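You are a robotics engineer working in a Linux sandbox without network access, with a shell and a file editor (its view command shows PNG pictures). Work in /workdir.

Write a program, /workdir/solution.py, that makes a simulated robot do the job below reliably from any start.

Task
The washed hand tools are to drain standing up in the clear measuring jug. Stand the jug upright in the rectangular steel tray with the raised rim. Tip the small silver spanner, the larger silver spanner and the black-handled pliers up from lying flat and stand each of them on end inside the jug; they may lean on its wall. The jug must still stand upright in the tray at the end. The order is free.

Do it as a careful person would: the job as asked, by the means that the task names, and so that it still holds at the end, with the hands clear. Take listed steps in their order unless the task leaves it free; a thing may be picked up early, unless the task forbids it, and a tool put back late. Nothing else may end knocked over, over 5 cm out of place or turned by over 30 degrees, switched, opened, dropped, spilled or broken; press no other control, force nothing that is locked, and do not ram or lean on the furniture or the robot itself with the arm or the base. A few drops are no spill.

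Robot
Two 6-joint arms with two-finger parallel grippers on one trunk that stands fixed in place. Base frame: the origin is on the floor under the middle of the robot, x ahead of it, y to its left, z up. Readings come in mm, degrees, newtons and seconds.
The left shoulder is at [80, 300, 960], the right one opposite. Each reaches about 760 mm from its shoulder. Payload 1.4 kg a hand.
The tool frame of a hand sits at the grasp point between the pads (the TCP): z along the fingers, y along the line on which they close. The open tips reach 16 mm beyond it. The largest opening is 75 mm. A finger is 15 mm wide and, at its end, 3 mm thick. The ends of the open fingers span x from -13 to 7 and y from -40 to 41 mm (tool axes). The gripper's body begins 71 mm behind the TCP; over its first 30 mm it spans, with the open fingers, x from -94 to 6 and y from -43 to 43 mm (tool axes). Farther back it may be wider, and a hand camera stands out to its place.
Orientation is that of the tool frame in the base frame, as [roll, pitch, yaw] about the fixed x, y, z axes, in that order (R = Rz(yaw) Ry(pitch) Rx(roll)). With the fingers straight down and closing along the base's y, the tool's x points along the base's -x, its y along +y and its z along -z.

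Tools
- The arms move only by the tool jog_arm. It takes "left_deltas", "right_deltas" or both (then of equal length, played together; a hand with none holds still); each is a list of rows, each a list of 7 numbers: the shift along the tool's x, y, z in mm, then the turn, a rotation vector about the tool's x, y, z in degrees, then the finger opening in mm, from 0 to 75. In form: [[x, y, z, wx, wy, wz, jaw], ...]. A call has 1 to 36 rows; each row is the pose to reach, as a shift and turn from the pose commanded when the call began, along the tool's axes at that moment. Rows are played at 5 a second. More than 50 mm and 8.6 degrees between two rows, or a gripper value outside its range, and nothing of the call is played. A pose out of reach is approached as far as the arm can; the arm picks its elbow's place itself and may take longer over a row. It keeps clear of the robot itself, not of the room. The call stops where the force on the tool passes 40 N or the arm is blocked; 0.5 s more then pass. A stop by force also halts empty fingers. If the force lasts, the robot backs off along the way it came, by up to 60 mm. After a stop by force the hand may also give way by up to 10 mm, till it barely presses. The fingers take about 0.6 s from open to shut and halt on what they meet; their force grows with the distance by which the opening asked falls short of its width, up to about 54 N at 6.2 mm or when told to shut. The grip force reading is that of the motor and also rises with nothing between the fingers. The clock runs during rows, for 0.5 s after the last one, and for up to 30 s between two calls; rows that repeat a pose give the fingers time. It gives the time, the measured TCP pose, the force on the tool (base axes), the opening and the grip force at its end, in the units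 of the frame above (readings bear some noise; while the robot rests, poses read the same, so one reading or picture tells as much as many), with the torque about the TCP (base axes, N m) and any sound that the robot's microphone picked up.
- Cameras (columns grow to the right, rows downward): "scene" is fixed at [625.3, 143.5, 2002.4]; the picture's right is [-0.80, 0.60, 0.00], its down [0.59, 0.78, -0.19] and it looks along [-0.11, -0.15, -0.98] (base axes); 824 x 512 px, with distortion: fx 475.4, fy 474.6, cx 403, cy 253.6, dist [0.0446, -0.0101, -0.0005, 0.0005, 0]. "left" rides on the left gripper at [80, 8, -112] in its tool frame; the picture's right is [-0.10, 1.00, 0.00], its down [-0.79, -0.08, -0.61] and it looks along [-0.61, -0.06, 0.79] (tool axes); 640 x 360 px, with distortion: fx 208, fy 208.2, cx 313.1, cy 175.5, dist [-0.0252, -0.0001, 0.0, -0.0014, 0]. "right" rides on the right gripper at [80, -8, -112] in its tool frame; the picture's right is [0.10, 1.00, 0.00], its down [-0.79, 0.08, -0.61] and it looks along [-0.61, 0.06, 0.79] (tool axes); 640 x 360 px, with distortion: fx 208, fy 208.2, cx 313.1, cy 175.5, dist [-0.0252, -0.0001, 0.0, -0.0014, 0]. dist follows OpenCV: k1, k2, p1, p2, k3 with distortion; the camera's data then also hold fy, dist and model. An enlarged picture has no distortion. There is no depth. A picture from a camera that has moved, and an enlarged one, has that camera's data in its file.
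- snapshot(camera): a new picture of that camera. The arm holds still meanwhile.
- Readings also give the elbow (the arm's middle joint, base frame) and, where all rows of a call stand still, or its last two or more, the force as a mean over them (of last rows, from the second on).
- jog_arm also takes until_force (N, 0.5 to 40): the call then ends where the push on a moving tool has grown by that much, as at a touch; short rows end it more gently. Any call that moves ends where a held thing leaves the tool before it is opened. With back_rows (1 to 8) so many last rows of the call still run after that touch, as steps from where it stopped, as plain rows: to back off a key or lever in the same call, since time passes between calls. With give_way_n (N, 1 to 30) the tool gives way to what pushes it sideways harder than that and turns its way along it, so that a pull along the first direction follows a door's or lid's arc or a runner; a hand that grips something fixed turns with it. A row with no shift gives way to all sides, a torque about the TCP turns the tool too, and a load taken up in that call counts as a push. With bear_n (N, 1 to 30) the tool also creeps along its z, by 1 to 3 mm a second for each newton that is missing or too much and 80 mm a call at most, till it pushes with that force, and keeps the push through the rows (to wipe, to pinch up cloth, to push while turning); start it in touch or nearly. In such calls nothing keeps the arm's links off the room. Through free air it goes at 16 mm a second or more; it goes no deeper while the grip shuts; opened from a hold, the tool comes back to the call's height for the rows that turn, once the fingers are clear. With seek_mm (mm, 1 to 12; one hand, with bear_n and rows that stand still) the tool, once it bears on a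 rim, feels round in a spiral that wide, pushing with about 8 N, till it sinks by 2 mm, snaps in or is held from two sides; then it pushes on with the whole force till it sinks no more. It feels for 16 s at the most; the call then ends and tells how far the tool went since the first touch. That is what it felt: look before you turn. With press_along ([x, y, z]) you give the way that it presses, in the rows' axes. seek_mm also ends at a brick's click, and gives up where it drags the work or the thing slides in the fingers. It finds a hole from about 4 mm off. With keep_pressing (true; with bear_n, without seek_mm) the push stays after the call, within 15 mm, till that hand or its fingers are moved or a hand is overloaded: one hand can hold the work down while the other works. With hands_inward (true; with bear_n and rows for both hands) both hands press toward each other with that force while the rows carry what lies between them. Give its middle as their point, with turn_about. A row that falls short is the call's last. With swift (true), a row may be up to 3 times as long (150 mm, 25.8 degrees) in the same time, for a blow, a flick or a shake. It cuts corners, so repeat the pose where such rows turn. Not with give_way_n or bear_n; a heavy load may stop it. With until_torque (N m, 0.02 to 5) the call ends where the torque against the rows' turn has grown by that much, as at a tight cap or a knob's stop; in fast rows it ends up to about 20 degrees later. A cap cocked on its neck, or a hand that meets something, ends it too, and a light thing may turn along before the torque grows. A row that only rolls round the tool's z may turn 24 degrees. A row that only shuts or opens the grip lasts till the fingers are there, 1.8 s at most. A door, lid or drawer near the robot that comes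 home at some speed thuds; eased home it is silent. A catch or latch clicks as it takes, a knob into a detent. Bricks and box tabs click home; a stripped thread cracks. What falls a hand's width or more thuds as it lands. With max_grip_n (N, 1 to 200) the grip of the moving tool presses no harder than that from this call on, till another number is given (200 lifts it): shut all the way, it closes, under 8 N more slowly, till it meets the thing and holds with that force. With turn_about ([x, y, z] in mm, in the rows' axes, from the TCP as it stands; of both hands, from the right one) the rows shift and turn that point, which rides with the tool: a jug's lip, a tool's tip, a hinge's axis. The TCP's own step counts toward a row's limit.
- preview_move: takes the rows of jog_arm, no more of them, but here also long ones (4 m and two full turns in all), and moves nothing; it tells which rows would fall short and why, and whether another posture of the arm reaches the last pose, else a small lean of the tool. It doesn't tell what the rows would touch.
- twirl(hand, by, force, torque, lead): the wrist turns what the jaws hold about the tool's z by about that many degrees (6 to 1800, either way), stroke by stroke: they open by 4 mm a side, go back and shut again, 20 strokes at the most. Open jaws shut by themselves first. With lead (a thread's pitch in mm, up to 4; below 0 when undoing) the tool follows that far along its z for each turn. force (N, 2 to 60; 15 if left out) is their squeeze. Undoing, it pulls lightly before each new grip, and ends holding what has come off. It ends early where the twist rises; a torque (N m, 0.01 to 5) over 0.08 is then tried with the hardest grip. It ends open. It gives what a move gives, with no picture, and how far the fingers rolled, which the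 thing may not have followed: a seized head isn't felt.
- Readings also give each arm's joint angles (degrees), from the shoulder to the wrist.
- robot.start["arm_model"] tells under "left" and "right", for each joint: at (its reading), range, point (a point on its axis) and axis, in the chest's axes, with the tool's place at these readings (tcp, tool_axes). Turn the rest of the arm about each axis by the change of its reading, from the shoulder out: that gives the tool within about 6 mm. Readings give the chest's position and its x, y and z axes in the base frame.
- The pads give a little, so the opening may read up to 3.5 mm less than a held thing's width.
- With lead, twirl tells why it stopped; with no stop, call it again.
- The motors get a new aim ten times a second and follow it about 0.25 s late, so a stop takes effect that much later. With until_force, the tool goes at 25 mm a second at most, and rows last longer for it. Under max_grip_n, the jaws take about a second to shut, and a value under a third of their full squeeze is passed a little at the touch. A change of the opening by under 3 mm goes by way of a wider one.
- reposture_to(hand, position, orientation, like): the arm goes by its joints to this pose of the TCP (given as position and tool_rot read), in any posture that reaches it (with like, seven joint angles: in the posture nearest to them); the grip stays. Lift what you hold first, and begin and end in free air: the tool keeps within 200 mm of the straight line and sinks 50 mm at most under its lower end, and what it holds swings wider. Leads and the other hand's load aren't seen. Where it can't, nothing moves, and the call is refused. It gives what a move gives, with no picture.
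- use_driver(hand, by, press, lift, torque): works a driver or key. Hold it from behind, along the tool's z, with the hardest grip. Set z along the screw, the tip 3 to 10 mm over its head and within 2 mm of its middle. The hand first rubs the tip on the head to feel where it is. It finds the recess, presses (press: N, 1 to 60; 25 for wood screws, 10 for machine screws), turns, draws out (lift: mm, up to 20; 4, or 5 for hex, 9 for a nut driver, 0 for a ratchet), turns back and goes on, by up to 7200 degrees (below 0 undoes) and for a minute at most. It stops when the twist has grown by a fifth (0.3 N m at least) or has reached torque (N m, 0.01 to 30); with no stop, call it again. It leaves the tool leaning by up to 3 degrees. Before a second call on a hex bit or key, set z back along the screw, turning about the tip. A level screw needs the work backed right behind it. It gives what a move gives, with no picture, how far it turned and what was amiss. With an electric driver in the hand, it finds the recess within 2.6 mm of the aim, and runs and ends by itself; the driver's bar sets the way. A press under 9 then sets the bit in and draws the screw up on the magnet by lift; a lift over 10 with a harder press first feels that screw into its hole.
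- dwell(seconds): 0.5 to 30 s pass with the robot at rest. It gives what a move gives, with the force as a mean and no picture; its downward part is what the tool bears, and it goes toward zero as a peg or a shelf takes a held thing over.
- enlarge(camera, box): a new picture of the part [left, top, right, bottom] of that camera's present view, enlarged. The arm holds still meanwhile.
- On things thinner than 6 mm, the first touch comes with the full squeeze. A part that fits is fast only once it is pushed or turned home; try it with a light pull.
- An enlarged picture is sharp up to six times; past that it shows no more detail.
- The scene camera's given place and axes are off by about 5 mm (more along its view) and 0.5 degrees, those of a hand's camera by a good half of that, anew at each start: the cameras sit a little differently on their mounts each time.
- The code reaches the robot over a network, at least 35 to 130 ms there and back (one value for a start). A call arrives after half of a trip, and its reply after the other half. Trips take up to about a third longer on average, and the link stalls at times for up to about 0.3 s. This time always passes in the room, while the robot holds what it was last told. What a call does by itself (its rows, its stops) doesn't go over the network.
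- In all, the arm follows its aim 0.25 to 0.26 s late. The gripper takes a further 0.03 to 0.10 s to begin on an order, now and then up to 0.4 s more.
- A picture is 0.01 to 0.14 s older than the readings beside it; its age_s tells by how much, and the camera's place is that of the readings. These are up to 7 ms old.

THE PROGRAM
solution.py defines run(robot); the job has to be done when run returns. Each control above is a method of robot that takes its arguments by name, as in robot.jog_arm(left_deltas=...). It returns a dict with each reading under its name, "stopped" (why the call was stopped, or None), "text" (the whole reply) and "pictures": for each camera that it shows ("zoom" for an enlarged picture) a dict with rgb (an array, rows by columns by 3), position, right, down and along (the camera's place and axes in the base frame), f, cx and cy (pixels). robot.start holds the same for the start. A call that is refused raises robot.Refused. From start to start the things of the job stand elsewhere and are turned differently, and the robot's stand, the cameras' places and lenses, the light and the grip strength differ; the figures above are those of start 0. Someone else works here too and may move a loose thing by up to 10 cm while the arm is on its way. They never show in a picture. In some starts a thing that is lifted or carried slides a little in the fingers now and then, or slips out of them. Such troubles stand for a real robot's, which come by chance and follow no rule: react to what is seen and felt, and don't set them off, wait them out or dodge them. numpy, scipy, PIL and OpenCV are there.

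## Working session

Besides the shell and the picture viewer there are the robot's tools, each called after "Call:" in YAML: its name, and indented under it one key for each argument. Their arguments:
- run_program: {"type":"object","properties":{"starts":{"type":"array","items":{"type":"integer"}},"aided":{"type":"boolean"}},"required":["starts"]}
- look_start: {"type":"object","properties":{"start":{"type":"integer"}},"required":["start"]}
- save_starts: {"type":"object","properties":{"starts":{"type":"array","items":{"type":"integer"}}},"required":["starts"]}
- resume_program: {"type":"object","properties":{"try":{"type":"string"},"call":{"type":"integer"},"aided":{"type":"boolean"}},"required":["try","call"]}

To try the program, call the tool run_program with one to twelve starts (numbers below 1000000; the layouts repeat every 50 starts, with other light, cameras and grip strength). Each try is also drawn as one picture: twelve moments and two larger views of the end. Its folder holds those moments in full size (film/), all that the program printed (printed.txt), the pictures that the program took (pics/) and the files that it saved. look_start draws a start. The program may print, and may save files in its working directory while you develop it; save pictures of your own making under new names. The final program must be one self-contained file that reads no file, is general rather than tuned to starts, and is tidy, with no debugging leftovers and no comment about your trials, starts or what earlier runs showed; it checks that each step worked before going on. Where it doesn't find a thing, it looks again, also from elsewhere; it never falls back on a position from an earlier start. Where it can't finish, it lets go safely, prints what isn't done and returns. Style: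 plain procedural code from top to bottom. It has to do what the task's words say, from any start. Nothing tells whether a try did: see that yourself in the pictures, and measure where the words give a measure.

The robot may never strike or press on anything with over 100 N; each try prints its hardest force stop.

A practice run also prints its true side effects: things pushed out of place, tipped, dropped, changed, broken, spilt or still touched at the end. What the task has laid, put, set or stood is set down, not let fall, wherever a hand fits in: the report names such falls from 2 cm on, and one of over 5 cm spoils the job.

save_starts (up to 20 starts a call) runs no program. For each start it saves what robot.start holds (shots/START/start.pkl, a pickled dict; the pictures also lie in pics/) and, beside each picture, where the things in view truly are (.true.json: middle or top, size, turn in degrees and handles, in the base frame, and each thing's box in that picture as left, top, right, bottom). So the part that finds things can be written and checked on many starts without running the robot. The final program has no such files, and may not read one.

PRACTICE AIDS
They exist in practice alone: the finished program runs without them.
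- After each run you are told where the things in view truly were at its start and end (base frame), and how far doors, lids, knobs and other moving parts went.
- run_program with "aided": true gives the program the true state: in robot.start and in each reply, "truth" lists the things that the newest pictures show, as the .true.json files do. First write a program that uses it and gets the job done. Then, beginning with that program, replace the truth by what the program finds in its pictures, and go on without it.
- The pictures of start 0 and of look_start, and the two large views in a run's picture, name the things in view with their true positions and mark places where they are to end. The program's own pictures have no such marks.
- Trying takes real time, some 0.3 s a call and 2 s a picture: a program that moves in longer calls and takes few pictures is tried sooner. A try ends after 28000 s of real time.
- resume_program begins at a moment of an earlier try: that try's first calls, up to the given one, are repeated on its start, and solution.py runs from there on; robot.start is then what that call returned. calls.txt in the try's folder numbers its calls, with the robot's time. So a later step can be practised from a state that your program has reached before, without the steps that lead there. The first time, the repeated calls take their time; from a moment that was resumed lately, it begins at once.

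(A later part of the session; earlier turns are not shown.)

```bash
cd /workdir; cat src/p7*.py
```

```text
# ---------------------------------------------------------------- planning for the tools

ENDS = {"small spanner": [(-70.5, 0), (71, 0)], "large spanner": [(-87, 0), (87, 0)], "pliers": [(-90, 12), (87, 0)]}
# Places to grip a tool: x, y, the direction toward the end that is to go down, and a merit.
END_GRIPS = {"small spanner": [(-45, 0, 0, 0), (41, 0, 180, -0.5), (-61, 0, 0, -3), (60, 0, 180, -5)],
             "large spanner": [(-55, 0, 0, 0), (49, 0, 180, 0)],
             "pliers": [(-62, 38.2, -4, 0), (-62, -18, -4, 0)]}
OTHER_GRIPS = {"small spanner": [(x, 0, 0, -abs(x) / 25) for x in (-45, -22, 0, 22, 41)],
               "large spanner": [(x, 0, 0, -abs(x) / 25) for x in (-55, -28, 0, 25, 49)],
               "pliers": [(-40, 32.8, -20, 0), (-40, -17.7, 4, 0), (-70, 38.7, 0, -2), (-70, -17.1, -9, -2),
                          (40, 0, 0, -2)]}
GRIP_SECTION = {"small spanner": (11, 4), "large spanner": (15, 5), "pliers": (10, 13)}
BALANCE = {"small spanner": 2, "large spanner": 2, "pliers": -16}
SECTOR = {"small spanner": 60, "large spanner": -60, "pliers": 10}
MOST_LEAN = {"small spanner": 25, "large spanner": 35, "pliers": 35}
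OPENING, HOVER = 38.0, 45.0
# Ways to rake ever farther tools: the gap behind the tool, whether the fingers ride on it, and their leans.
RAKE_PASSES = [(11, False, (20, 28, 35, 42, 48)), (6, False, (20, 28, 35, 42, 48)),
               (3, True, (42, 48, 52, 56, 60)), (-1, True, (52, 56, 60)), (-5, True, (56, 60))]


def fingertips(opening, back=0):
    """The corners of the fingers' cross-sections so far behind their ends."""
    return np.array([[x, side * (opening / 2 + d), 16 - back]
                     for x in (-5 - 0.92 * back, 6.5) for side in (1, -1) for d in (0, 3 + 0.21 * back)])


def make_grip(name, flipped, site, tilt, roll):
    """The hand's pose in the tool's frame, the lower fingertip on the bench, and the tool's foot and top."""
    mirror = -1 if flipped else 1
    width, height = GRIP_SECTION[name]
    R = grasp_turn(mirror * site[2], tilt, roll)
    position = np.array([site[0], mirror * site[1], height / 2]) - R @ [0, 0, 14]
    slide = unit(UP - R[:, 1] * R[2, 1])
    position -= slide * apply((position, R), fingertips(width))[:, 2].min() / slide[2]
    top, foot = (np.array([x, mirror * y, height / 2]) for x, y in ENDS[name][::1 if abs(site[2]) < 90 else -1])
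    tilt_cost = 0.2 * max(tilt - 8, 0.5 * (8 - tilt)) if name == "pliers" else 0.1 * abs(tilt - 22)
    merit = site[3] - 0.2 * abs(roll) - tilt_cost
    return {"pose": (position, R), "foot": foot, "top": top, "tilt": tilt, "roll": roll, "merit": merit}


def grip_choices(name, flipped, to_stand):
    """All grips on a tool: near an end to stand it up, or anywhere to lay it down elsewhere."""
    rolls = (0, 10, -10, 20, -20) if name == "pliers" else (0,)
    if to_stand:
        sites, tilts, rolls = END_GRIPS[name], (0, 8, 16, 24) if name == "pliers" else (12, 18, 24, 30), rolls[:3]
    else:
        sites = [(x, y, toward + back, merit) for x, y, toward, merit in OTHER_GRIPS[name] for back in (0, 180)]
        tilts = (-45, -38, -30, -20, -10, 0, 10, 20)
    grips = [make_grip(name, flipped, site, tilt, roll) for site in sites for tilt in tilts for roll in rolls]
    return [grip for grip in grips if apply(grip["pose"], np.vstack([PALM, CAMERA]))[:, 2].min() > 14]


def room_at_bench(world, arm, name, pose, opening):
    """What the joints and the hand have to spare with the fingertips on the bench; not above 0 if they don't fit."""
    spare = min(8, *(slack(arm, shifted(pose, height * UP)) - 1 for height in (-18, 10)))
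    if spare <= 0:
        return spare
    points = apply(pose, hand_points(opening))
    return min(spare, clearance(world, points, all_but(name)) - 3, clearance(world, points, ["jug"]) - 15,
               apply(pose, fingertips(opening))[:, 0].min() - world["edge"] + 2)


def ranked_grips(world, arm, name, place, choices):
    """The grips that the hand can take on a tool at this place, as (merit, grip), best first."""
    found = []
    for grip in choices:
        spare = room_at_bench(world, arm, name, chain(on_bench(place), grip["pose"]), OPENING)
        if spare > 0:
            failures = sum((np.linalg.norm(grip["pose"][0] - failed["pose"][0]) < 12)
                           + 0.7 * (grip["tilt"] == failed["tilt"]) for failed in world["failed grips"][name])
            found.append((spare + grip["merit"] - 3 * failures, grip))
    return sorted(found, key=lambda item: -item[0])


def standing_pose(world, grip, heading, lean, ahead, height):
    """The pose of a tool over the jug's floor, its foot so far ahead of the middle, leaning forward."""
    up = unit(grip["top"] - grip["foot"])
    side = unit(np.cross(up, grip["pose"][1][:, 2]))
    R = rot_z(heading) @ rot_y(lean) @ np.array([np.cross(side, up), side, up])
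    foot = on_bench(world["things"]["jug"]["place"])[0] + rot_z(heading) @ [ahead, 0, TRAY_FLOOR + JUG_FLOOR + height]
    return foot - R @ grip["foot"], R


def way_in(world, arm, name, grip, heading, lean, ahead, leeway):
    """The tool's poses from above the jug down to its floor, as upright as the arm allows; or None."""
    points, hand = tool_points(name, world["things"][name]), apply(grip["pose"], hand_points(20))
    poses = []
    for height in range(0, 196, 15):
        while True:
            pose = standing_pose(world, grip, heading, lean, ahead * (1 - height / 195), height)
            room = clearance(world, apply(pose, points), ["jug"])
            if slack(arm, chain(pose, grip["pose"])) > 1.5 - leeway / 3 and (room > min(height / 4, 18) or lean <= 0):
                break
            lean -= 3
            if lean < -40:
                return None
        if min(room, clearance(world, apply(pose, hand), ["jug"])) < min(3 + height / 6, 14) - leeway:
            return None
        poses.append(pose)
    return poses[::-1]


def plan_standing(world, arm, name, grip, snags=(), leeway=0):
    """The tool's poses on its way in and the pose in which it will lean on a free part of the wall; or None."""
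    points, hand = tool_points(name, world["things"][name]), apply(grip["pose"], hand_points(32))
    fingers = len(hand) - len(PALM) - len(MOTORS) - len(CAMERA)
    others = [other for other in TOOLS if other != name]
    outward = azimuth(on_bench(world["things"]["jug"]["place"])[0] - arm_base(arm["hand"]))
    options = []
    for aside in range(-75, 76, 15):
        for ahead in (18, 8, -4, -16) + ((-28, 28) if leeway else ()):
            poses = {lean: standing_pose(world, grip, outward + aside, lean, ahead, 0)
                     for lean in range(8 - 2 * leeway, 36, 2)}
            resting = next((lean for lean in poses if clearance(world, apply(poses[lean], points), ["jug"]) < 6), 34)
            for lean in range(min(poses), resting, 2):
                spare = min(8, reach_to_spare(arm, chain(poses[lean], grip["pose"])) - 2)
                if spare <= -leeway:
                    continue
                tool, held = apply(poses[lean], points), apply(poses[lean], hand)
                spare = min(spare, clearance(world, held[:fingers], ["jug"]) - 4,
                            clearance(world, held[fingers:], ["jug", "tray"]) - 10)
                if spare > -leeway:
                    apart = min(15, clearance(world, np.vstack([tool, held, apply(poses[resting], points)]), others))
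                    merit = spare + 0.6 * apart - 0.05 * abs(aside - SECTOR[name])
                    merit -= 0.2 * resting + 0.5 * (resting - lean)
                    for snag in snags:
                        merit += 0.3 * min(60, np.linalg.norm(tool - apply(snag, points), axis=1)[[0, -1]].sum())
                    options.append((merit, outward + aside, lean, ahead, poses[resting]))
    for _, heading, lean, ahead, at_rest in sorted(options, key=lambda option: -option[0])[:25]:
        way = way_in(world, arm, name, grip, heading, lean, ahead, leeway)
        if way:
            return way, at_rest
    return None


def resting_lean(world, arm, name, grip):
    """How far from upright the tool will stand in the jug when put there with this grip; 90 if it can't be."""
    plan = plan_standing(world, arm, name, grip)
    return np.degrees(np.arccos(plan[1][1][2] @ unit(grip["top"] - grip["foot"]))) if plan else 90


def best_end_grip(world, arm, name, place, choices):
    """The best of these grips for taking the tool from this place to the jug, as (merit, grip)."""
    best = -np.inf, None
    for merit, grip in ranked_grips(world, arm, name, place, choices):
        if merit > best[0]:
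            grip["lean"] = grip.get("lean") or resting_lean(world, arm, name, grip)
            merit -= 0.3 * max(grip["lean"] - 18, 0)
            if grip["lean"] < MOST_LEAN[name] and merit > best[0]:
                best = merit, grip
    return best


def plan_pick(world, arm, name, least):
    """A grip of some merit with which to take the tool straight to the jug, or None; one on the tray's rim has none."""
    thing = world["things"][name]
    if clearance(world, apply(on_bench(thing["place"]), tool_points(name, thing)), ["tray"]) < 0:
        return None
    merit, grip = best_end_grip(world, arm, name, thing["place"], grip_choices(name, thing["flipped"], True))
    return grip if merit > least else None


def lies_free(world, name, place, margin):
    points = apply(on_bench(place), tool_points(name, world["things"][name]))
    return (points[:, 0].min() > world["edge"] + 8 and clearance(world, points, all_but(name)) > margin
            and (np.abs(apply(inverse(on_bench(world["things"]["tray"]["place"])), points[0])[:2]) > TRAY_HALF).any())


def plan_laying(world, arm, name, ys, merit_of):
    """A grip, and the nearest free place of some merit, at one of these y, to lay the tool; or None."""
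    thing = world["things"][name]
    choices = grip_choices(name, thing["flipped"], False)
    grips = [grip for _, grip in ranked_grips(world, arm, name, thing["place"], choices)]
    xs = world["edge"] + np.arange(40, 200, 25)
    places = [np.array([x, y, yaw]) for x in xs for y in ys for yaw in range(0, 360, 15)]
    places.sort(key=lambda p: np.linalg.norm(p[:2] - thing["place"][:2]) + abs(wrap(p[2] - thing["place"][2])))
    for least, margin in ((4.5, 20), (1, 12), (-4, 8)):
        for place in places if grips else []:
            if lies_free(world, name, place, margin) and merit_of(place) > least:
                for grip in grips[:12]:
                    if room_at_bench(world, arm, name, chain(on_bench(place), grip["pose"]), OPENING) > 2:
                        return grip, place
    return None


def plan_relay(world, arm, name):
    """A grip, and a place to lay the tool so that the same hand can then take it to the jug; or None."""
    choices = grip_choices(name, world["things"][name]["flipped"], True)
    return plan_laying(world, arm, name, SIDE[arm["hand"]] * np.arange(130, 480, 55),
                       lambda place: best_end_grip(world, arm, name, place, choices)[0])


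def plan_passing(world, arm, other, name):
    """A grip, and a place to lay the tool for the other hand, where that one is nearer to the jug; or None."""
    things = world["things"]
    if things["jug"]["place"][1] * SIDE[other["hand"]] < 0:
        return None
    choices = [grip for grip in grip_choices(name, things[name]["flipped"], False) if not grip["roll"]]

    def merit_of(place):
        return max((merit + 5 for merit, _ in ranked_grips(world, other, name, place, choices)), default=-np.inf)

    return plan_laying(world, arm, name, np.arange(-160, 161, 40), merit_of)


def rake_hands(name, outward, leans):
    """The ways to rake, as (opening, place along the tool, turn of the hand): on two fingertips, then on one."""
    for opening, along in ((75, 0), (55, 0), (55, 14), (55, -14)):
        for lean in (20, 28, 35, 41, 46):
            yield opening, along, grasp_turn(0, -lean, 0)
    for along in (-16, -45, 14, 38) if name == "pliers" else (0, 15, -15, 30, -30, 50, -50, 68, -68):
        for lean in leans:
            for swing, tilt in ((90, 0), (-90, 0), (120, -15), (-120, -15))[:4 if lean < 50 else 2]:
                yield 0, along, rot_z(outward) @ rot_y(-lean) @ grasp_turn(swing, tilt, 0)


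def rake_start(world, name, frame, opening, R, gap, riding):
    """The hand's pose with its tips so far behind the tool, or its nearer handle, on the frame's x axis.

    Riding fingers rest on the tool's far edge, their tips off the bench, and draw it by friction.
    """
    thing, height = world["things"][name], GRIP_SECTION[name][1]
    points = apply(inverse(frame), apply(on_bench(thing["place"]), tool_points(name, thing)))
    across = points[np.abs(points[:, 1]) < opening / 2 + 12, 0]
    behind = across.min() + 5 * riding if opening or np.ptp(across) < (45 if riding else 60) else across.max() - 18
    ends = np.vstack([fingertips(opening, back) for back in range(0, 24, 2)]) @ R.T
    lowest = ends[ends[:, 2].argmin()]
    front = ends[ends[:, 2] < lowest[2] + (2 if riding else height), 0].max()
    return chain(frame, (np.array([behind - gap - front, -ends[:8, 1].mean(), riding * (height - 3) - lowest[2]]), R))


def dragged(place, frame, distance, lever):
    """Where a tool comes to lie when drawn along the frame's x axis; drawn off its middle, it trails round."""
    swing = np.degrees(np.arctan(np.sinh(distance * lever / (50 ** 2 + lever ** 2))))
    middle = rot_z(swing) @ (on_bench(place)[0] - frame[0]) + apply(frame, [distance, 0, 0])
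    return np.r_[middle[:2], place[2] + swing]


def plan_rake(world, arm, name, longest):
    """A stroke that draws a far tool nearer: first pose, shift, opening and the tool's new place; or None."""
    thing = world["things"][name]
    place, choices = thing["place"], grip_choices(name, thing["flipped"], True)
    inward = azimuth(arm_base(arm["hand"]) - on_bench(place)[0])
    side = np.sign(wrap(inward - place[2]))
    for gap, riding, leans in RAKE_PASSES:
        for opening, along, R in rake_hands(name, inward + 180 - place[2] - 90 * side, leans):
            frame = chain(on_bench(place), (np.array([along, 0, 0]), rot_z(90 * side)))
            start, strokes = rake_start(world, name, frame, opening, R, gap, riding), []
            for distance in range(10, longest + 1, 10) if room_at_bench(world, arm, name, start, opening) > 1 else []:
                end = dragged(place, frame, distance, 0 if opening else side * (along - BALANCE[name]))
                shift = (distance + gap) * frame[1][:, 0]
                if (abs(end[2] - place[2]) > 45 or not lies_free(world, name, end, 3 if distance < 30 else 8)
                        or room_at_bench(world, arm, name, shifted(start, shift), opening) <= 0):
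                    break
                merit = max(best_end_grip(world, arm, name, end, choices)[0] - 0.01 * distance, 0.02 * distance - 20)
                strokes.append((merit, (start, shift, opening, end)))
            if len(strokes) > 2:
                return max(strokes[2:], key=lambda stroke: stroke[0])[1]
    return None
```

```bash
cd /workdir; cat src/p8*.py src/p9*.py
```

```text
# ---------------------------------------------------------------- handling the tools

def hover_over(robot, world, arm, name, pose, opening):
    """Hovers over a pose at a tool and looks; gives the pose as the hand's camera corrects it, or None."""
    thing = world["things"][name]
    if not travel(robot, world, arm, shifted(pose, HOVER * UP), opening=opening):
        return None
    fit, seen = seen_from_hand(robot, arm, name, thing, pose)
    if fit > 0.42:
        return seen
    return pose if doubted_before(thing) else None


def touch_bench(robot, arm, pose):
    """Brings the fingertips down onto the bench at this pose and presses lightly."""
    if not move(robot, arm, shifted(pose, 16 * UP), 8):
        return False
    move_by(robot, arm, -lag(arm) * [1, 1, 0])
    return lower_to_touch(robot, arm, pose[0][2] - 22, 11, pose[0][2] + 7)


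def pick_up(robot, world, arm, name, grip):
    """Takes a tool off the bench, and notes the bench's height as felt; gives what went wrong, or None."""
    planned = chain(on_bench(world["things"][name]["place"]), grip["pose"])
    pose = hover_over(robot, world, arm, name, planned, OPENING)
    if pose is None:
        return f"the {name} did not show under the hand"
    if touch_bench(robot, arm, pose):
        for opening in (26, 18) if grip["roll"] else ():
            move(robot, arm, shifted(aimed_pose(arm), -abs(grip["roll"]) / 10 * UP), opening=opening)
        set_jaws(robot, arm, 0)
    if not holding(arm):
        world["failed grips"][name].append(grip)
        move(robot, arm, shifted(pose, HOVER * UP), 10, OPENING)
        return f"the fingers missed the {name}"
    arm["shift"] = arm["shift"] + (planned[0][2] - hand_pose(arm)[0][2]) * UP
    move_by(robot, arm, 55 * UP, 8)
    return None if holding(arm) else f"the {name} slipped out of the fingers"


def load_of(world, name, grip):
    return name, apply(inverse(grip["pose"]), tool_points(name, world["things"][name]))


def lay_down(robot, world, arm, name, grip, place, held=None):
    """Lays the tool, taken with the grip and now held so, on the bench; gives what went wrong, or None."""
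    pose, load = chain(on_bench(place), grip["pose"]), load_of(world, name, held or grip)
    droop = max(BENCH - apply(pose, load[1])[:, 2].min(), 0)
    arrived = travel(robot, world, arm, shifted(pose, (40 + droop) * UP), load=load)
    if arrived and holding(arm):
        touch_bench(robot, arm, pose)
    if not holding(arm):
        return f"the {name} slipped out of the fingers"
    if not arrived:
        return f"the {name} did not get to the new place"
    world["things"][name]["place"] = place
    move_by(robot, arm, 6 * UP)
    set_jaws(robot, arm, 30)
    move(robot, arm, shifted(pose, HOVER * UP), 10)
    return None


def relay(robot, world, arm, name, grip, place):
    """Lays a tool in another place; gives what went wrong, or None."""
    return pick_up(robot, world, arm, name, grip) or lay_down(robot, world, arm, name, grip, place)


def rake(robot, world, arm, name, start, shift, opening, end):
    """Draws a tool toward the robot; gives what went wrong, or None."""
    thing = world["things"][name]
    start = hover_over(robot, world, arm, name, start, opening)
    if start is None:
        return f"the {name} did not show under the hand"
    if touch_bench(robot, arm, start) and move_by(robot, arm, (lag(arm)[2] - 8) * UP) and move_by(robot, arm, shift, 8):
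        move_by(robot, arm, -lag(arm) * [1, 1, 0], 8)
    move_by(robot, arm, HOVER * UP + lag(arm) - 8 * unit(shift), 10)
    park(robot, world, arm)
    picture = zoom_on(robot, world, name, thing["place"])
    if refine(picture, name, thing["place"], thing["flipped"])[0] > 0.8 * thing["fit"]:
        return f"the {name} did not follow the fingers"
    thing["place"] = end
    return None


def lower_into_jug(robot, arm, path):
    """Lowers the held tool along a path till it touches; gives how far above the path's end it stopped."""
    if all(follow(robot, arm, [pose], 8) and lag(arm)[2] < 13 for pose in path[1:-1]):
        move(robot, arm, shifted(path[-1], 10 * UP - lag(arm) * [1, 1, 0]), 6)
        lower_to_touch(robot, arm, path[-1][0][2] - 30, 7)
    return hand_pose(arm)[0][2] - path[-1][0][2]


def start_watching(robot, world, arm, name, grip):
    """Places the free hand to watch the jug from the side; gives that arm and its picture, or None."""
    watcher = next(other for other in world["arms"].values() if other is not arm)
    plan = plan_standing(world, arm, name, grip)
    if plan is None:
        return None
    heading = azimuth(chain(plan[0][0], grip["pose"])[1][:, 2])
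    pose = side_viewpoint(world, watcher, heading, chain(on_bench(world["things"][name]["place"]), grip["pose"])[0])
    if pose is None or not travel(robot, world, watcher, pose, BENCH + 80, opening=75):
        return None
    robot.dwell(seconds=0.5)
    return watcher, placed_picture(robot, watcher)


def foot_in_hand(grip):
    return apply(inverse(grip["pose"]), grip["foot"])


def stand_in_jug(robot, world, arm, name, grip, watch):
    """Stands the held tool on the jug's floor and lets go, or else lays it back; gives what went wrong, or None."""
    thing, held, snags, trouble = world["things"][name], grip, [], f"the {name} found no room in the jug"
    for _ in range(7):
        plan = plan_standing(world, arm, name, held, snags) or plan_standing(world, arm, name, held, snags, 4)
        if not plan:
            break
        poses, at_rest = plan
        path = [chain(pose, held["pose"]) for pose in poses]
        thing["pose"] = chain(inverse(on_bench(world["things"]["jug"]["place"])), at_rest)
        if not travel(robot, world, arm, path[0], load=load_of(world, name, held)) or not holding(arm):
            break
        if not still_there(robot, world, arm, "jug"):
            trouble = "the jug is no longer where it was seen"
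            break
        if watch:
            fit, seen = hanging_grip(watch[1], placed_picture(robot, watch[0]), arm, name, thing, grip)
            slid = np.linalg.norm(foot_in_hand(seen) - foot_in_hand(held)) if fit > 0.18 else 0
            if slid > 21 or (slid > 13 and plan_standing(world, arm, name, seen, snags)):
                held = seen
                continue
        short = lower_into_jug(robot, arm, path)
        if not holding(arm):
            break
        if short < 16 + 7 * len(snags):
            set_jaws(robot, arm, grip_width(arm) + 14)
            move_by(robot, arm, (lag(arm)[2] + 5) * UP)
            move_by(robot, arm, -28 * aimed_pose(arm)[1][:, 2], 6)
            move_by(robot, arm, 80 * UP, 12)
            return None
        snags.append(poses[-1])
        follow(robot, arm, [pose for pose in path[::-1] if pose[0][2] > hand_pose(arm)[0][2]] or path[:1], 10)
    if not holding(arm):
        return f"the {name} slipped out of the fingers"
    return lay_down(robot, world, arm, name, grip, thing["place"], held) or trouble


def put_in_jug(robot, world, arm, name, grip):
    """Takes a tool from the bench to the jug and sees that it is there; gives what went wrong, or None."""
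    thing, jug = world["things"][name], world["things"]["jug"]["place"]
    before = zoom(robot, world, on_bench(jug)[0], 760)
    watch = start_watching(robot, world, arm, name, grip)
    trouble = pick_up(robot, world, arm, name, grip)
    if trouble:
        return trouble
    trouble = stand_in_jug(robot, world, arm, name, grip, watch)
    clear_hands(robot, world)
    after = zoom(robot, world, on_bench(jug)[0], 760)
    if trouble:
        world["failed grips"][name].append(grip)
        survey(robot, world)
    elif fallen := newly_lying(robot, world, name, before, after):
        world["things"][name] = fallen
        return f"the {name} fell beside the jug"
    if not trouble or name not in world["things"]:
        if change_in_jug(before, after, jug) < 100:
            return trouble or f"the {name} did not show in the jug"
        world["things"].pop(name, None)
        world["standing"][name] = thing
    return trouble


# ---------------------------------------------------------------- the job

MOST_STEPS, MOST_SETBACKS = 36, 7


def nearer_first(arms, thing):
    return sorted(arms.values(), key=lambda arm: -SIDE[arm["hand"]] * thing["place"][1])


def jug_step(robot, world, arms):
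    """Takes the jug to the tray; gives whether an arm could try, and what went wrong."""
    if "jug" in world["things"] and "tray" in world["things"]:
        for arm in nearer_first(arms, world["things"]["jug"]):
            plan = plan_jug(world, arm)
            if plan:
                return True, move_jug(robot, world, arm, *plan)
    return False, "the jug or the tray is not seen or is out of reach"


def plan_tools(world, arms):
    """The next thing to do with a tool, as (action, arm, name, what else the action needs), or None."""
    lying = [name for name in TOOLS if name in world["things"]]
    for crowded in (False, True):
        for name in [name for name in lying if world["setbacks"][name] < MOST_SETBACKS]:
            view = {**world, "things": {key: thing for key, thing in world["things"].items()
                                        if not (crowded and key in lying and key != name)}}
            near, far = nearer_first(arms, world["things"][name])
            for arm in (near, far):
                if grip := plan_pick(view, arm, name, -np.inf if crowded else -4.5):
                    return put_in_jug, arm, name, [grip]
            for arm in (near, far):
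                if laying := plan_relay(view, arm, name):
                    return relay, arm, name, laying
            if laying := plan_passing(view, near, far, name):
                return relay, near, name, laying
            for arm in (near, far):
                if stroke := plan_rake(view, arm, name, 50 if crowded else 190):
                    return rake, arm, name, stroke
    return None


def tool_step(robot, world, arms):
    """Stands a tool in the jug or moves it to a better place for that; gives what jug_step gives."""
    plan = plan_tools(world, arms)
    if plan is None:
        return False, "the remaining tools are not seen or are out of reach"
    action, arm, name, details = plan
    trouble = action(robot, world, arm, name, *details)
    world["setbacks"][name] += bool(trouble)
    return True, trouble


def not_done(world):
    open_points = [] if jug_in_tray(world) else ["standing the jug in the tray"]
    return open_points + [f"standing the {name} in the jug" for name in TOOLS if name not in world["standing"]]


def do_job(robot, world, arms):
    first_parking(robot, arms)
    survey(robot, world)
    look_around(robot, world, arms)
    for arm in arms.values():
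        if not calibrate_hand(robot, world, arm):
            print(f"The {arm['hand']} hand's place is known only roughly.")
    idle = 0
    for _ in range(MOST_STEPS):
        if not not_done(world) or idle > 1:
            return
        tried, trouble = (tool_step if jug_in_tray(world) else jug_step)(robot, world, arms)
        idle = 0 if tried else idle + 1
        if trouble:
            print(f"Looking again: {trouble}.")
        clear_hands(robot, world)
        survey(robot, world)
        if not tried or not jug_in_tray(world):
            look_around(robot, world, arms)


def run(robot):
    world = {"scene": robot.start["pictures"]["scene"], "things": {}, "standing": {}, "edge": 370.0, "edge seen": False,
             "failed grips": {name: [] for name in TOOLS}, "setbacks": dict.fromkeys(TOOLS, 0)}
    arms = world["arms"] = {hand: new_arm(hand) for hand in ("right", "left")}
    try:
        do_job(robot, world, arms)
    except robot.Refused as refusal:
        print(f"A move was refused: {refusal}")
        for arm in arms.values():
            let_go(robot, arm)
    for point in not_done(world):
        print(f"Not done: {point}.")
    if not not_done(world):
        print("The jug stands in the tray with all three tools in it.")
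```

```bash
cd /workdir; ls runs | tail -50; cat hi.py; cat t_tilts.py; cat devwrap.py
```

```text
025_start12
025_start6
025_start62
025_start7
026_start3
027_start10
027_start112
027_start50
027_start53
027_start55
027_start57
028_start103
028_start52
028_start56
028_start58
028_start59
028_start60
028_start64
028_start69
029_start103
029_start110
029_start119
029_start153
029_start61
029_start63
029_start66
029_start68
030_start156
031_start20
031_start21
031_start22
031_start23
031_start24
032_start111
032_start120
032_start20
032_start70
032_start71
032_start73
033_start25
033_start26
033_start27
033_start28
033_start29
034_start27
034_start28
034_start29
035_start29
036_start29
037_start29
import sys,re
# hi.py run : high level trace
for run in sys.argv[1:]:
    print('==',run); n=0; last=''
    for l in open(f'runs/{run}/log.txt').read().split('\n'):
        m=re.match(r'  #(\d+)',l)
        if m:
            n=int(m.group(1))
            if 'enlarge' in l: last=l
            if 'stopped' in l: print(n,l[l.index('stopped'):][:90])
            continue
        k=l.split('(')[0].split(' ')[0]
        if k in('refine','survey','lower_to_touch','touch_bench','calibrate_hand','plan_jug','look_around','find_edge','','best_find','carry_jug'): continue
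        if l.split('->')[-1].strip().startswith('None') and k not in('put_in_jug','rake','lay_down','move_jug'): continue
        l=re.sub(r'\[\d+\.\ds\]','',l); l=re.sub(r'\[ +','[',l); l=re.sub(' +',' ',l).replace(' spanner','').replace('left ','').replace('flipped:False,','').replace('flipped:True,','F,')
        if k in('put_in_jug','rake','lay_down','move_jug','stand_in_jug','pick_up','lower_into_jug','change_in_jug'): l=k+' ->'+l.split('->')[1]
        if k=='seen_from_hand': l=re.sub(r',fit:.*?\}','',l).replace('seen_from_hand','hover')
        print(n,l[:130])
    print(' '.join(w for w in last.split()[3:] if not w.startswith('tray')))
import re,sys,glob
for r in sorted(sum((glob.glob(f'runs/{p}*') for p in sys.argv[1:]),[])):
    try: L=open(r+'/log.txt').read().split('\n')
    except: continue
    last={}; out=[]; jug0=None; at=None
    for i,l in enumerate(L):
        if l.startswith('  #') and ('enlarge' in l or 'snapshot' in l):
            for m in re.finditer(r'(jug|small|large|pliers)\[(-?\d+),(-?\d+),(-?\d+)\]y(-?\d+)t(\d+)z(-?\d+)',l): last[m[1]]=[int(v) for v in m.groups()[1:]]
        if l.startswith('still_there') and 'jug' in l: jug0=list(last.get('jug',[0,0]))
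        if l.startswith('lower_into_jug'):
            short=l.split('->')[1].split()[0]; e=[x for x in L[i-3:i] if ' err ' in x]; at=re.search(r'at \[(.*?)\]',e[-1])[1].split()[2] if e else '?'
        if l.startswith('put_in_jug') and '-> None' in l:
            m=re.search(r'\((\w+) (\w+).*grip\((a\S+ b\S+) \[ *(\S+)',l); t=lambda k: min(last[k][4],180-last[k][4]) if k in last and last[k][2]>930 else '-'
            out.append(f"{m[1][0]}:{m[2][0]} {m[3].replace(' ','')} x{m[4].split('.')[0]} s{short[:4].rstrip('.')} z{at[:4]} j{last['jug'][0]-jug0[0]},{last['jug'][1]-jug0[1]} [{t('small')} {t('large')} {t('pliers')}]")
    print(r[5:].replace('start',''),' | '.join(out))
"""dev logging around main's functions"""
import sys,time,pickle,builtins,functools
sys.path.insert(0,'/workdir')
import numpy as np, main
np.set_printoptions(precision=1,suppress=True,linewidth=220)
def log(*a):
    with open('log.txt','a') as f: builtins.print(*a,file=f)
def short(x,d=0):
    if isinstance(x,(float,np.floating)): return f'{x:.2f}'
    if isinstance(x,np.ndarray): return str(x).replace('  ',' ') if x.size<=7 else '.'
    if isinstance(x,dict):
        if 'rgb' in x: return 'pic'
        if 'things' in x: return ''
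        if 'hand' in x: return x['hand']
        if 'tilt' in x: return f"grip(a{x['tilt']} b{x['roll']} {x['pose'][0]})"
        return '{'+','.join(f'{k}:{short(v)}' for k,v in x.items())+'}'
    if isinstance(x,(tuple,list)): return '('+','.join(short(v) for v in x[:6])+')' if len(x)<7 else '..'
    if isinstance(x,(str,int,bool,np.bool_,np.integer)) or x is None: return str(x)
    return ''
def trace(*names):
    for n in names:
        if not hasattr(main,n): continue
        def w(*a,_f=getattr(main,n),_n=n,**k):
            t=time.process_time(); r=_f(*a,**k)
            if _n=='calibrate': log('CAL',a[0]['hand'],a[0]['offsets'],a[0]['shift'],short(r)); return r
            log(f'{_n}({" ".join(filter(None,map(short,a)))[:150]}) -> {short(r)[:260]} [{time.process_time()-t:.1f}s]'); return r
        setattr(main,n,w)
def truth(r):
    o={}
    for x in r.get('truth',[]):
        n={'measuring jug':'jug','circlip pliers':'pliers','drying tray':'tray'}.get(x['name'])
        if x['name']=='spanner': n='small' if max(x['size'])<160 else 'large'
        if n and 'centre' in x: o[n]=x
    return o
def tshort(r): return ' '.join(f"{k}{[int(v) for v in x['centre']]}y{x['yaw']:.0f}t{x['tilt']}z{int(x['foot_top_z'][0])}".replace(' ','') for k,x in truth(r).items())
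class Robot:
    def __init__(s,r,keep=False): s.r=r; s.start=r.start; s.Refused=r.Refused; s.n=0; s.arms={}; s.pics=[]; s.keep=keep
    def __getattr__(s,name):
        f=getattr(s.r,name)
        def w(**k):
            r=f(**k); s.n+=1; s.last=r
            if name=='jog_arm':
                h='left' if 'left_deltas' in k else 'right'; rows=k[h+'_deltas']; e=''
                a=s.arms.get(h)
                if a and a['aim'] is not None:
                    row=np.array(rows[-1]); p,R=main.chain(main.forward(h,a['aim']),(row[:3],main.turn(row[3:6])))
                    pm,Rm=np.array(r[h+'_position']),main.Rotation.from_euler('xyz',r[h+'_tool_rot'],degrees=True).as_matrix(); e=f"err {pm-p} {main.turn_vector(Rm@R.T)} at {main.hand_pose({**a,'reply':r})[0]}".replace('  ',' ')
                log(f"  #{s.n} t{r['clock']} {h[0]} n{len(rows)} {e} F{r[h+'_force']} w{r[h+'_grip_width']}/{rows[-1][6]:.0f} g{r[h+'_gripper_force']}",r['stopped'] or '',*[(kk,v) for kk,v in r.items() if 'reach' in kk or 'sound' in kk or 'hear' in kk])
            elif name in('snapshot','enlarge'):
                log(f'  #{s.n} {name} {k.get("camera")}',tshort(r))
            else: log(f'  #{s.n} {name}',r['stopped'] or '')
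            return r
        return w
def wrap(robot):
    R=Robot(robot); f=main.new_arm
    def na(h): R.arms[h]=f(h); return R.arms[h]
    main.new_arm=na
    return R
def inhand():
    f=main.stand_in_jug; g=main.lower_into_jug; S={}
    def report(tag):
        robot,world,arm,name,grip=S['a'][:5]
        main.zoom_on(robot,world,'jug',world['things']['jug']['place']); T=truth(robot.last); k=name.split()[0]
        if k not in T or 'jug' not in T: return
        P=main.chain(main.hand_pose(arm),main.inverse(grip['pose'])); x=T[k]; j=T['jug']; th=world['things'][name]
        jt=np.array(j['centre'])[:2]-14*main.rot_z(j['yaw'])[:2,0]; je=world['things']['jug']['place'][:2]
        c=main.apply(P,[0,(18 if k=='pliers' else 0)*(-1 if th['flipped'] else 1),4]); out=main.hand_pose(arm)[1][:,2]*[1,1,0]; out=main.unit(out)
        e=np.r_[np.array(x['centre'])[:2]-jt-(c[:2]-je),x['centre'][2]-c[2]]
        up=P[1]@main.unit(grip['top']-grip['foot']); lean=np.degrees(np.arcsin(up@out)); tp=np.degrees(np.arccos(P[1][2,2])); tt=180-x['tilt'] if th['flipped'] and k=='pliers' else x['tilt']
        foot=main.apply(P,grip['foot'])
        log(f"INHAND {tag} {k} a{grip['tilt']} b{grip['roll']} x{grip['pose'][0][0]:.0f} F{int(th['flipped'])} lean {lean:.0f} tilt pred {tp:.0f} true {x['tilt']} centre err out {e@out:.0f} side {e@np.cross(main.UP,out):.0f} z {e[2]:.0f} foot {(foot[:2]-je)@out[:2]:.0f} az {main.azimuth(out):.0f}")
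    def f2(*a): S['a']=a; return f(*a)
    def g2(*a):
        report('top'); r=g(*a); report('low'); return r
    main.stand_in_jug=f2; main.lower_into_jug=g2
```

```bash
cd /workdir; cat t_stress.py; nproc; for d in runs/02[5-9]* runs/03*; do if [ -f $d/log.txt ]; then echo -n "$d: "; grep -a "lower_into_jug" $d/log.txt | grep -a -- "->" | sed 's/.*-> *//' | cut -c1-6 | tr '\n' ' '; echo; fi; done 2>/dev/null | tail -70
```

```text
from t_jug import *
def arms_for(rng,k):
    A={h:new_arm(h) for h in SIDE}
    if k>=20:
        for a in A.values(): a['offsets']=rng.normal(size=6)*[.5,.5,.5,2.5,2,2.5]; a['shift']=rng.normal(size=3)*[9,7,4]
    return A
def solve(w,A):
    o=[]
    for it in range(22):
        waiting=[n for n in TOOLS if n in w['things']]
        if not waiting: return True,o
        p=plan_tools(w,A)
        if p is None: return False,o+['FAIL',{n:w['things'][n]['place'].round().astype(int).tolist() for n in waiting},w['edge'],w['things']['jug']['place'].round().tolist()]
        act,a,n,r=p; h='R' if a['hand']=='right' else ''
        if act is put_in_jug:
            g=r[0]; P=plan_standing(w,a,n,g)[1]; w['standing'][n]=w['things'].pop(n); w['standing'][n]['pose']=chain(inverse(on_bench(w['things']['jug']['place'])),P); o.append(h+n[0]+(f"b{g['roll']}" if g['roll'] else '')+(f"x{g['pose'][0][0]:.0f}a{g['tilt']}L{g['lean']:.0f}" if n[0]=='s' else ''))
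        elif act is relay: o.append(f"{h}{n[0]}:lay({np.linalg.norm(r[1][:2]-w['things'][n]['place'][:2]):.0f})"); w['things'][n]['place']=r[1]
        else: o.append(f"{h}{n[0]}:rake{r[2]}({np.linalg.norm(r[3][:2]-w['things'][n]['place'][:2]):.0f})"); w['things'][n]['place']=r[3]
    return False,o
def case(k,movable=TOOLS+('tray','jug')):
    rng=np.random.default_rng(k); w=layout(k%20); A=arms_for(rng,k); T=w['things']; n=''
    if k%20==3: T['tray']['place']=np.array([636,-96,-74.])
    for m in TOOLS: T[m]['flipped']=bool(rng.integers(2)) and m!='pliers'
    if k>=20:
        n=movable[rng.integers(len(movable))]; p0=T[n]['place']
        for _ in range(500):
            ang=rng.uniform(0,6.283); p=p0+np.r_[rng.uniform(30,100)*np.array([np.cos(ang),np.sin(ang)]),rng.uniform(-70,70)]
            pts=apply(on_bench(p),shape_of(n,T[n]['flipped'])[0][::2])
            if pts[:,0].min()>w['edge']+8 and clearance(w,pts,all_but(n))>3 and pts[:,0].max()<w['edge']+(340 if n in TOOLS else 320): T[n]['place']=p; break
    for a in nearer_first(A,T['jug']):
        p=plan_jug(w,a)
        if p: T['jug']['place']=p[1]+np.r_[rng.normal(size=2)*5,0]; return w,A,n
    return None,A,(n,T['jug']['place'],T['tray']['place'])
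if __name__=='__main__':
    for k in range(int(sys.argv[1]),int(sys.argv[2])):
        t=time.time(); w,A,n=case(k)
        if w is None: print(k,'no jug plan',n); continue
        ok,o=solve(w,A)
        if k<20 or not ok or len(o)>7: print(k,n[:2],ok,*o,f'{time.time()-t:.0f}s',flush=True)
2
runs/025_start0: 4.11 [ -2.14  0.04 [ 
runs/025_start12: 0.83 [ 6.16 [ -2.27  
runs/025_start6: -0.55  4.64 [ 1.63 [ 
runs/025_start62: -2.43  -0.05  -6.59  
runs/025_start7: 1.54 [ -2.46  6.78 [ 
runs/026_start3: 
runs/027_start10: 5.17 [ 5.36 [ 3.44 [ 
runs/027_start112: 0.21 [ 1.22 [ -3.81  
runs/027_start50: 5.13 [ -6.46  -5.10  
runs/027_start53: -0.02  28.49  0.51 [ 3.90 [ 
runs/027_start55: 2.37 [ 2.32 [ 3.28 [ 
runs/027_start57: -1.37  -2.41  -0.67  
runs/028_start103: 0.03 [ 3.99 [ 
runs/028_start52: 2.00 [ -0.64  1.89 [ 
runs/028_start56: -1.30  3.94 [ -2.19  
runs/028_start58: -1.64  -2.31  -1.71  
runs/028_start59: 3.31 [ 2.20 [ 2.90 [ 
runs/028_start60: 0.51 [ 3.82 [ 6.99 [ 
runs/028_start64: -0.95  144.98 -2.35  
runs/028_start69: 4.01 [ 8.48 [ 5.87 [ 
runs/029_start103: 1.41 [ 1.03 [ 3.89 [ 
runs/029_start110: 5.00 [ 1.62 [ 5.23 [ 
runs/029_start119: 1.11 [ 0.53 [ 2.38 [ 
runs/029_start153: 4.03 [ 6.82 [ 7.57 [ 
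runs/029_start61: 1.57 [ -2.00  16.27  -4.35  
runs/029_start63: -0.20  -0.80  2.42 [ 
runs/029_start66: 0.98 [ -3.48  4.53 [ 
runs/029_start68: -4.34  -4.41  1.08 [ 
runs/032_start111: 3.61 [ -0.78  -2.17  
runs/032_start120: -3.64  -2.56  -1.24  
runs/032_start20: -0.97  -3.34  20.09  17.18  
runs/032_start70: -4.09  -6.82  18.46  19.12  
runs/032_start71: 5.48 [ -1.23  5.81 [ 
runs/032_start73: -0.38  -2.52  -4.67  
runs/034_start27: 8.47 [ 9.88 [ 7.41 [ 
runs/034_start28: -8.72  -2.19  -4.12  
runs/034_start29: -0.47  1.09 [ -0.53  
```

```bash
cd /workdir; python t_tilts.py 032 029_start61 034; python hi.py 032_start70 | tail -22; grep -a -n "lower_into_jug" runs/032_start70/log.txt
```

```text
029_61 l:s a30b0 x-52 s1.57 z1033 j0,0 [75 - -] | l:l a24b0 x54 s-2.0 z1042 j0,0 [75 58 -] | l:p a8b10 x-64 s-4.3 z1044 j7,-5 [74 58 58]
032_111 l:s a30b0 x-52 s3.61 z1035 j0,0 [75 - -] | l:l a18b0 x53 s-0.7 z1048 j0,0 [75 75 -] | l:p a8b10 x-64 s-2.1 z1055 j0,1 [74 75 60]
032_120 l:s a30b0 x-52 s-3.6 z1028 j0,0 [76 - -] | l:l a24b0 x54 s-2.5 z1042 j0,0 [76 63 -] | l:p a8b0 x-63 s-1.2 z1059 j0,0 [80 59 60]
032_20 l:s a18b0 x-65 s-0.9 z1044 j0,0 [76 - -] | l:l a24b0 x54 s-3.3 z1041 j0,0 [76 55 -] | l:p a8b0 x-63 s17.1 z1073 j1,1 [75 56 61]
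032_70 l:s a30b0 x-52 s-4.0 z1027 j0,0 [75 - -] | l:l a30b0 x56 s-6.8 z1039 j0,0 [75 57 -] | l:p a8b0 x-63 s19.1 z1077 j5,-1 [73 56 61]
032_71 l:s a24b0 x-50 s5.48 z1035 j0,0 [76 - -] | l:l a24b0 x54 s-1.2 z1049 j0,0 [76 55 -] | l:p a8b-10 x-63 s5.81 z1067 j0,0 [77 57 60]
032_73 l:s a30b0 x48 s-0.3 z1026 j0,0 [77 - -] | l:l a12b0 x51 s-2.5 z1039 j0,0 [77 64 -] | l:p a0b10 x-62 s-4.6 z1050 j0,0 [77 66 58]
034_27 l:s a24b0 x46 s8.47 z1034 j5,-2 [74 - -] | l:l a24b0 x-60 s9.88 z1066 j0,-1 [74 62 -] | l:p a0b10 x-62 s7.41 z1062 j6,0 [74 57 62]
034_28 l:s a30b0 x-52 s-8.7 z1022 j0,0 [77 - -] | l:l a18b0 x53 s-2.1 z1041 j0,0 [77 56 -] | l:p a24b0 x-67 s-4.1 z1060 j7,-5 [77 66 58]
034_29 l:s a30b0 x-52 s-0.4 z1031 j0,0 [80 - -] | l:l a12b0 x51 s1.09 z1046 j0,0 [80 65 -] | l:p a8b-10 x-63 s-0.5 z1061 j0,0 [79 65 58]
156 plan_pick(large -4.50) -> grip(a30 b0 [56. -0. 16.4]) 
161 WATCH [244. -92.3 1141.7]
164 hover(large {place:[510.7 541.9 259.1] ([500.1 486.9 916.4],.)) -> (0.75,([499.9 492. 916.4],.)) 
178 still_there(jug) -> True 
179 SIDE large fit 0.18 turn [-0.3 -1.9 -0.2] foot moved 5 tilt plan 85 est 87 true 86 [1.5 5.4 4.4]
199 lower_into_jug -> -6.82 
216 change_in_jug -> 2468.41 
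216 put_in_jug -> None 
220 plan_pick(pliers -4.50) -> grip(a8 b0 [-63.9 38.3 16.5]) 
226 WATCH [366.1 -159.4 1142.9]
229 hover(pliers {place:[585.8 368.9 90.8] ([548.4 304.4 916.5],.)) -> (0.57,([547.6 305.3 916.5],.)) 
242 still_there(jug) -> True 
243 SIDE pliers fit 0.56 turn [0.8 -0.9 0.1] foot moved 3 tilt plan 80 est 80 true 80 [-4.1 3.6 0.9]
258 lower_into_jug -> 18.46 
261 still_there(jug) -> True 
262 SIDE pliers fit 0.55 turn [1.6 7.8 0.1] foot moved 20 tilt plan 78 est 70 true 69 [-4.6 1.4 0.3]
264 still_there(jug) -> True 
265 SIDE pliers fit 0.55 turn [2. 8.2 0.1] foot moved 21 tilt plan 82 est 74 true 74 [-4.2 2.2 0.5]
280 lower_into_jug -> 19.12 
298 change_in_jug -> 4681.40 
298 put_in_jug -> None 
jug[447,113,976]y20t0z904 small[462,113,975]y168t73z905 large[434,98,982]y-31t56z907 pliers[437,108,988]y145t61z905
180:lower_into_jug(left ..) -> -4.09 [0.1s]
317:lower_into_jug(left ..) -> -6.82 [0.1s]
406:lower_into_jug(left ..) -> 18.46 [0.1s]
436:lower_into_jug(left ..) -> 19.12 [0.1s]
```

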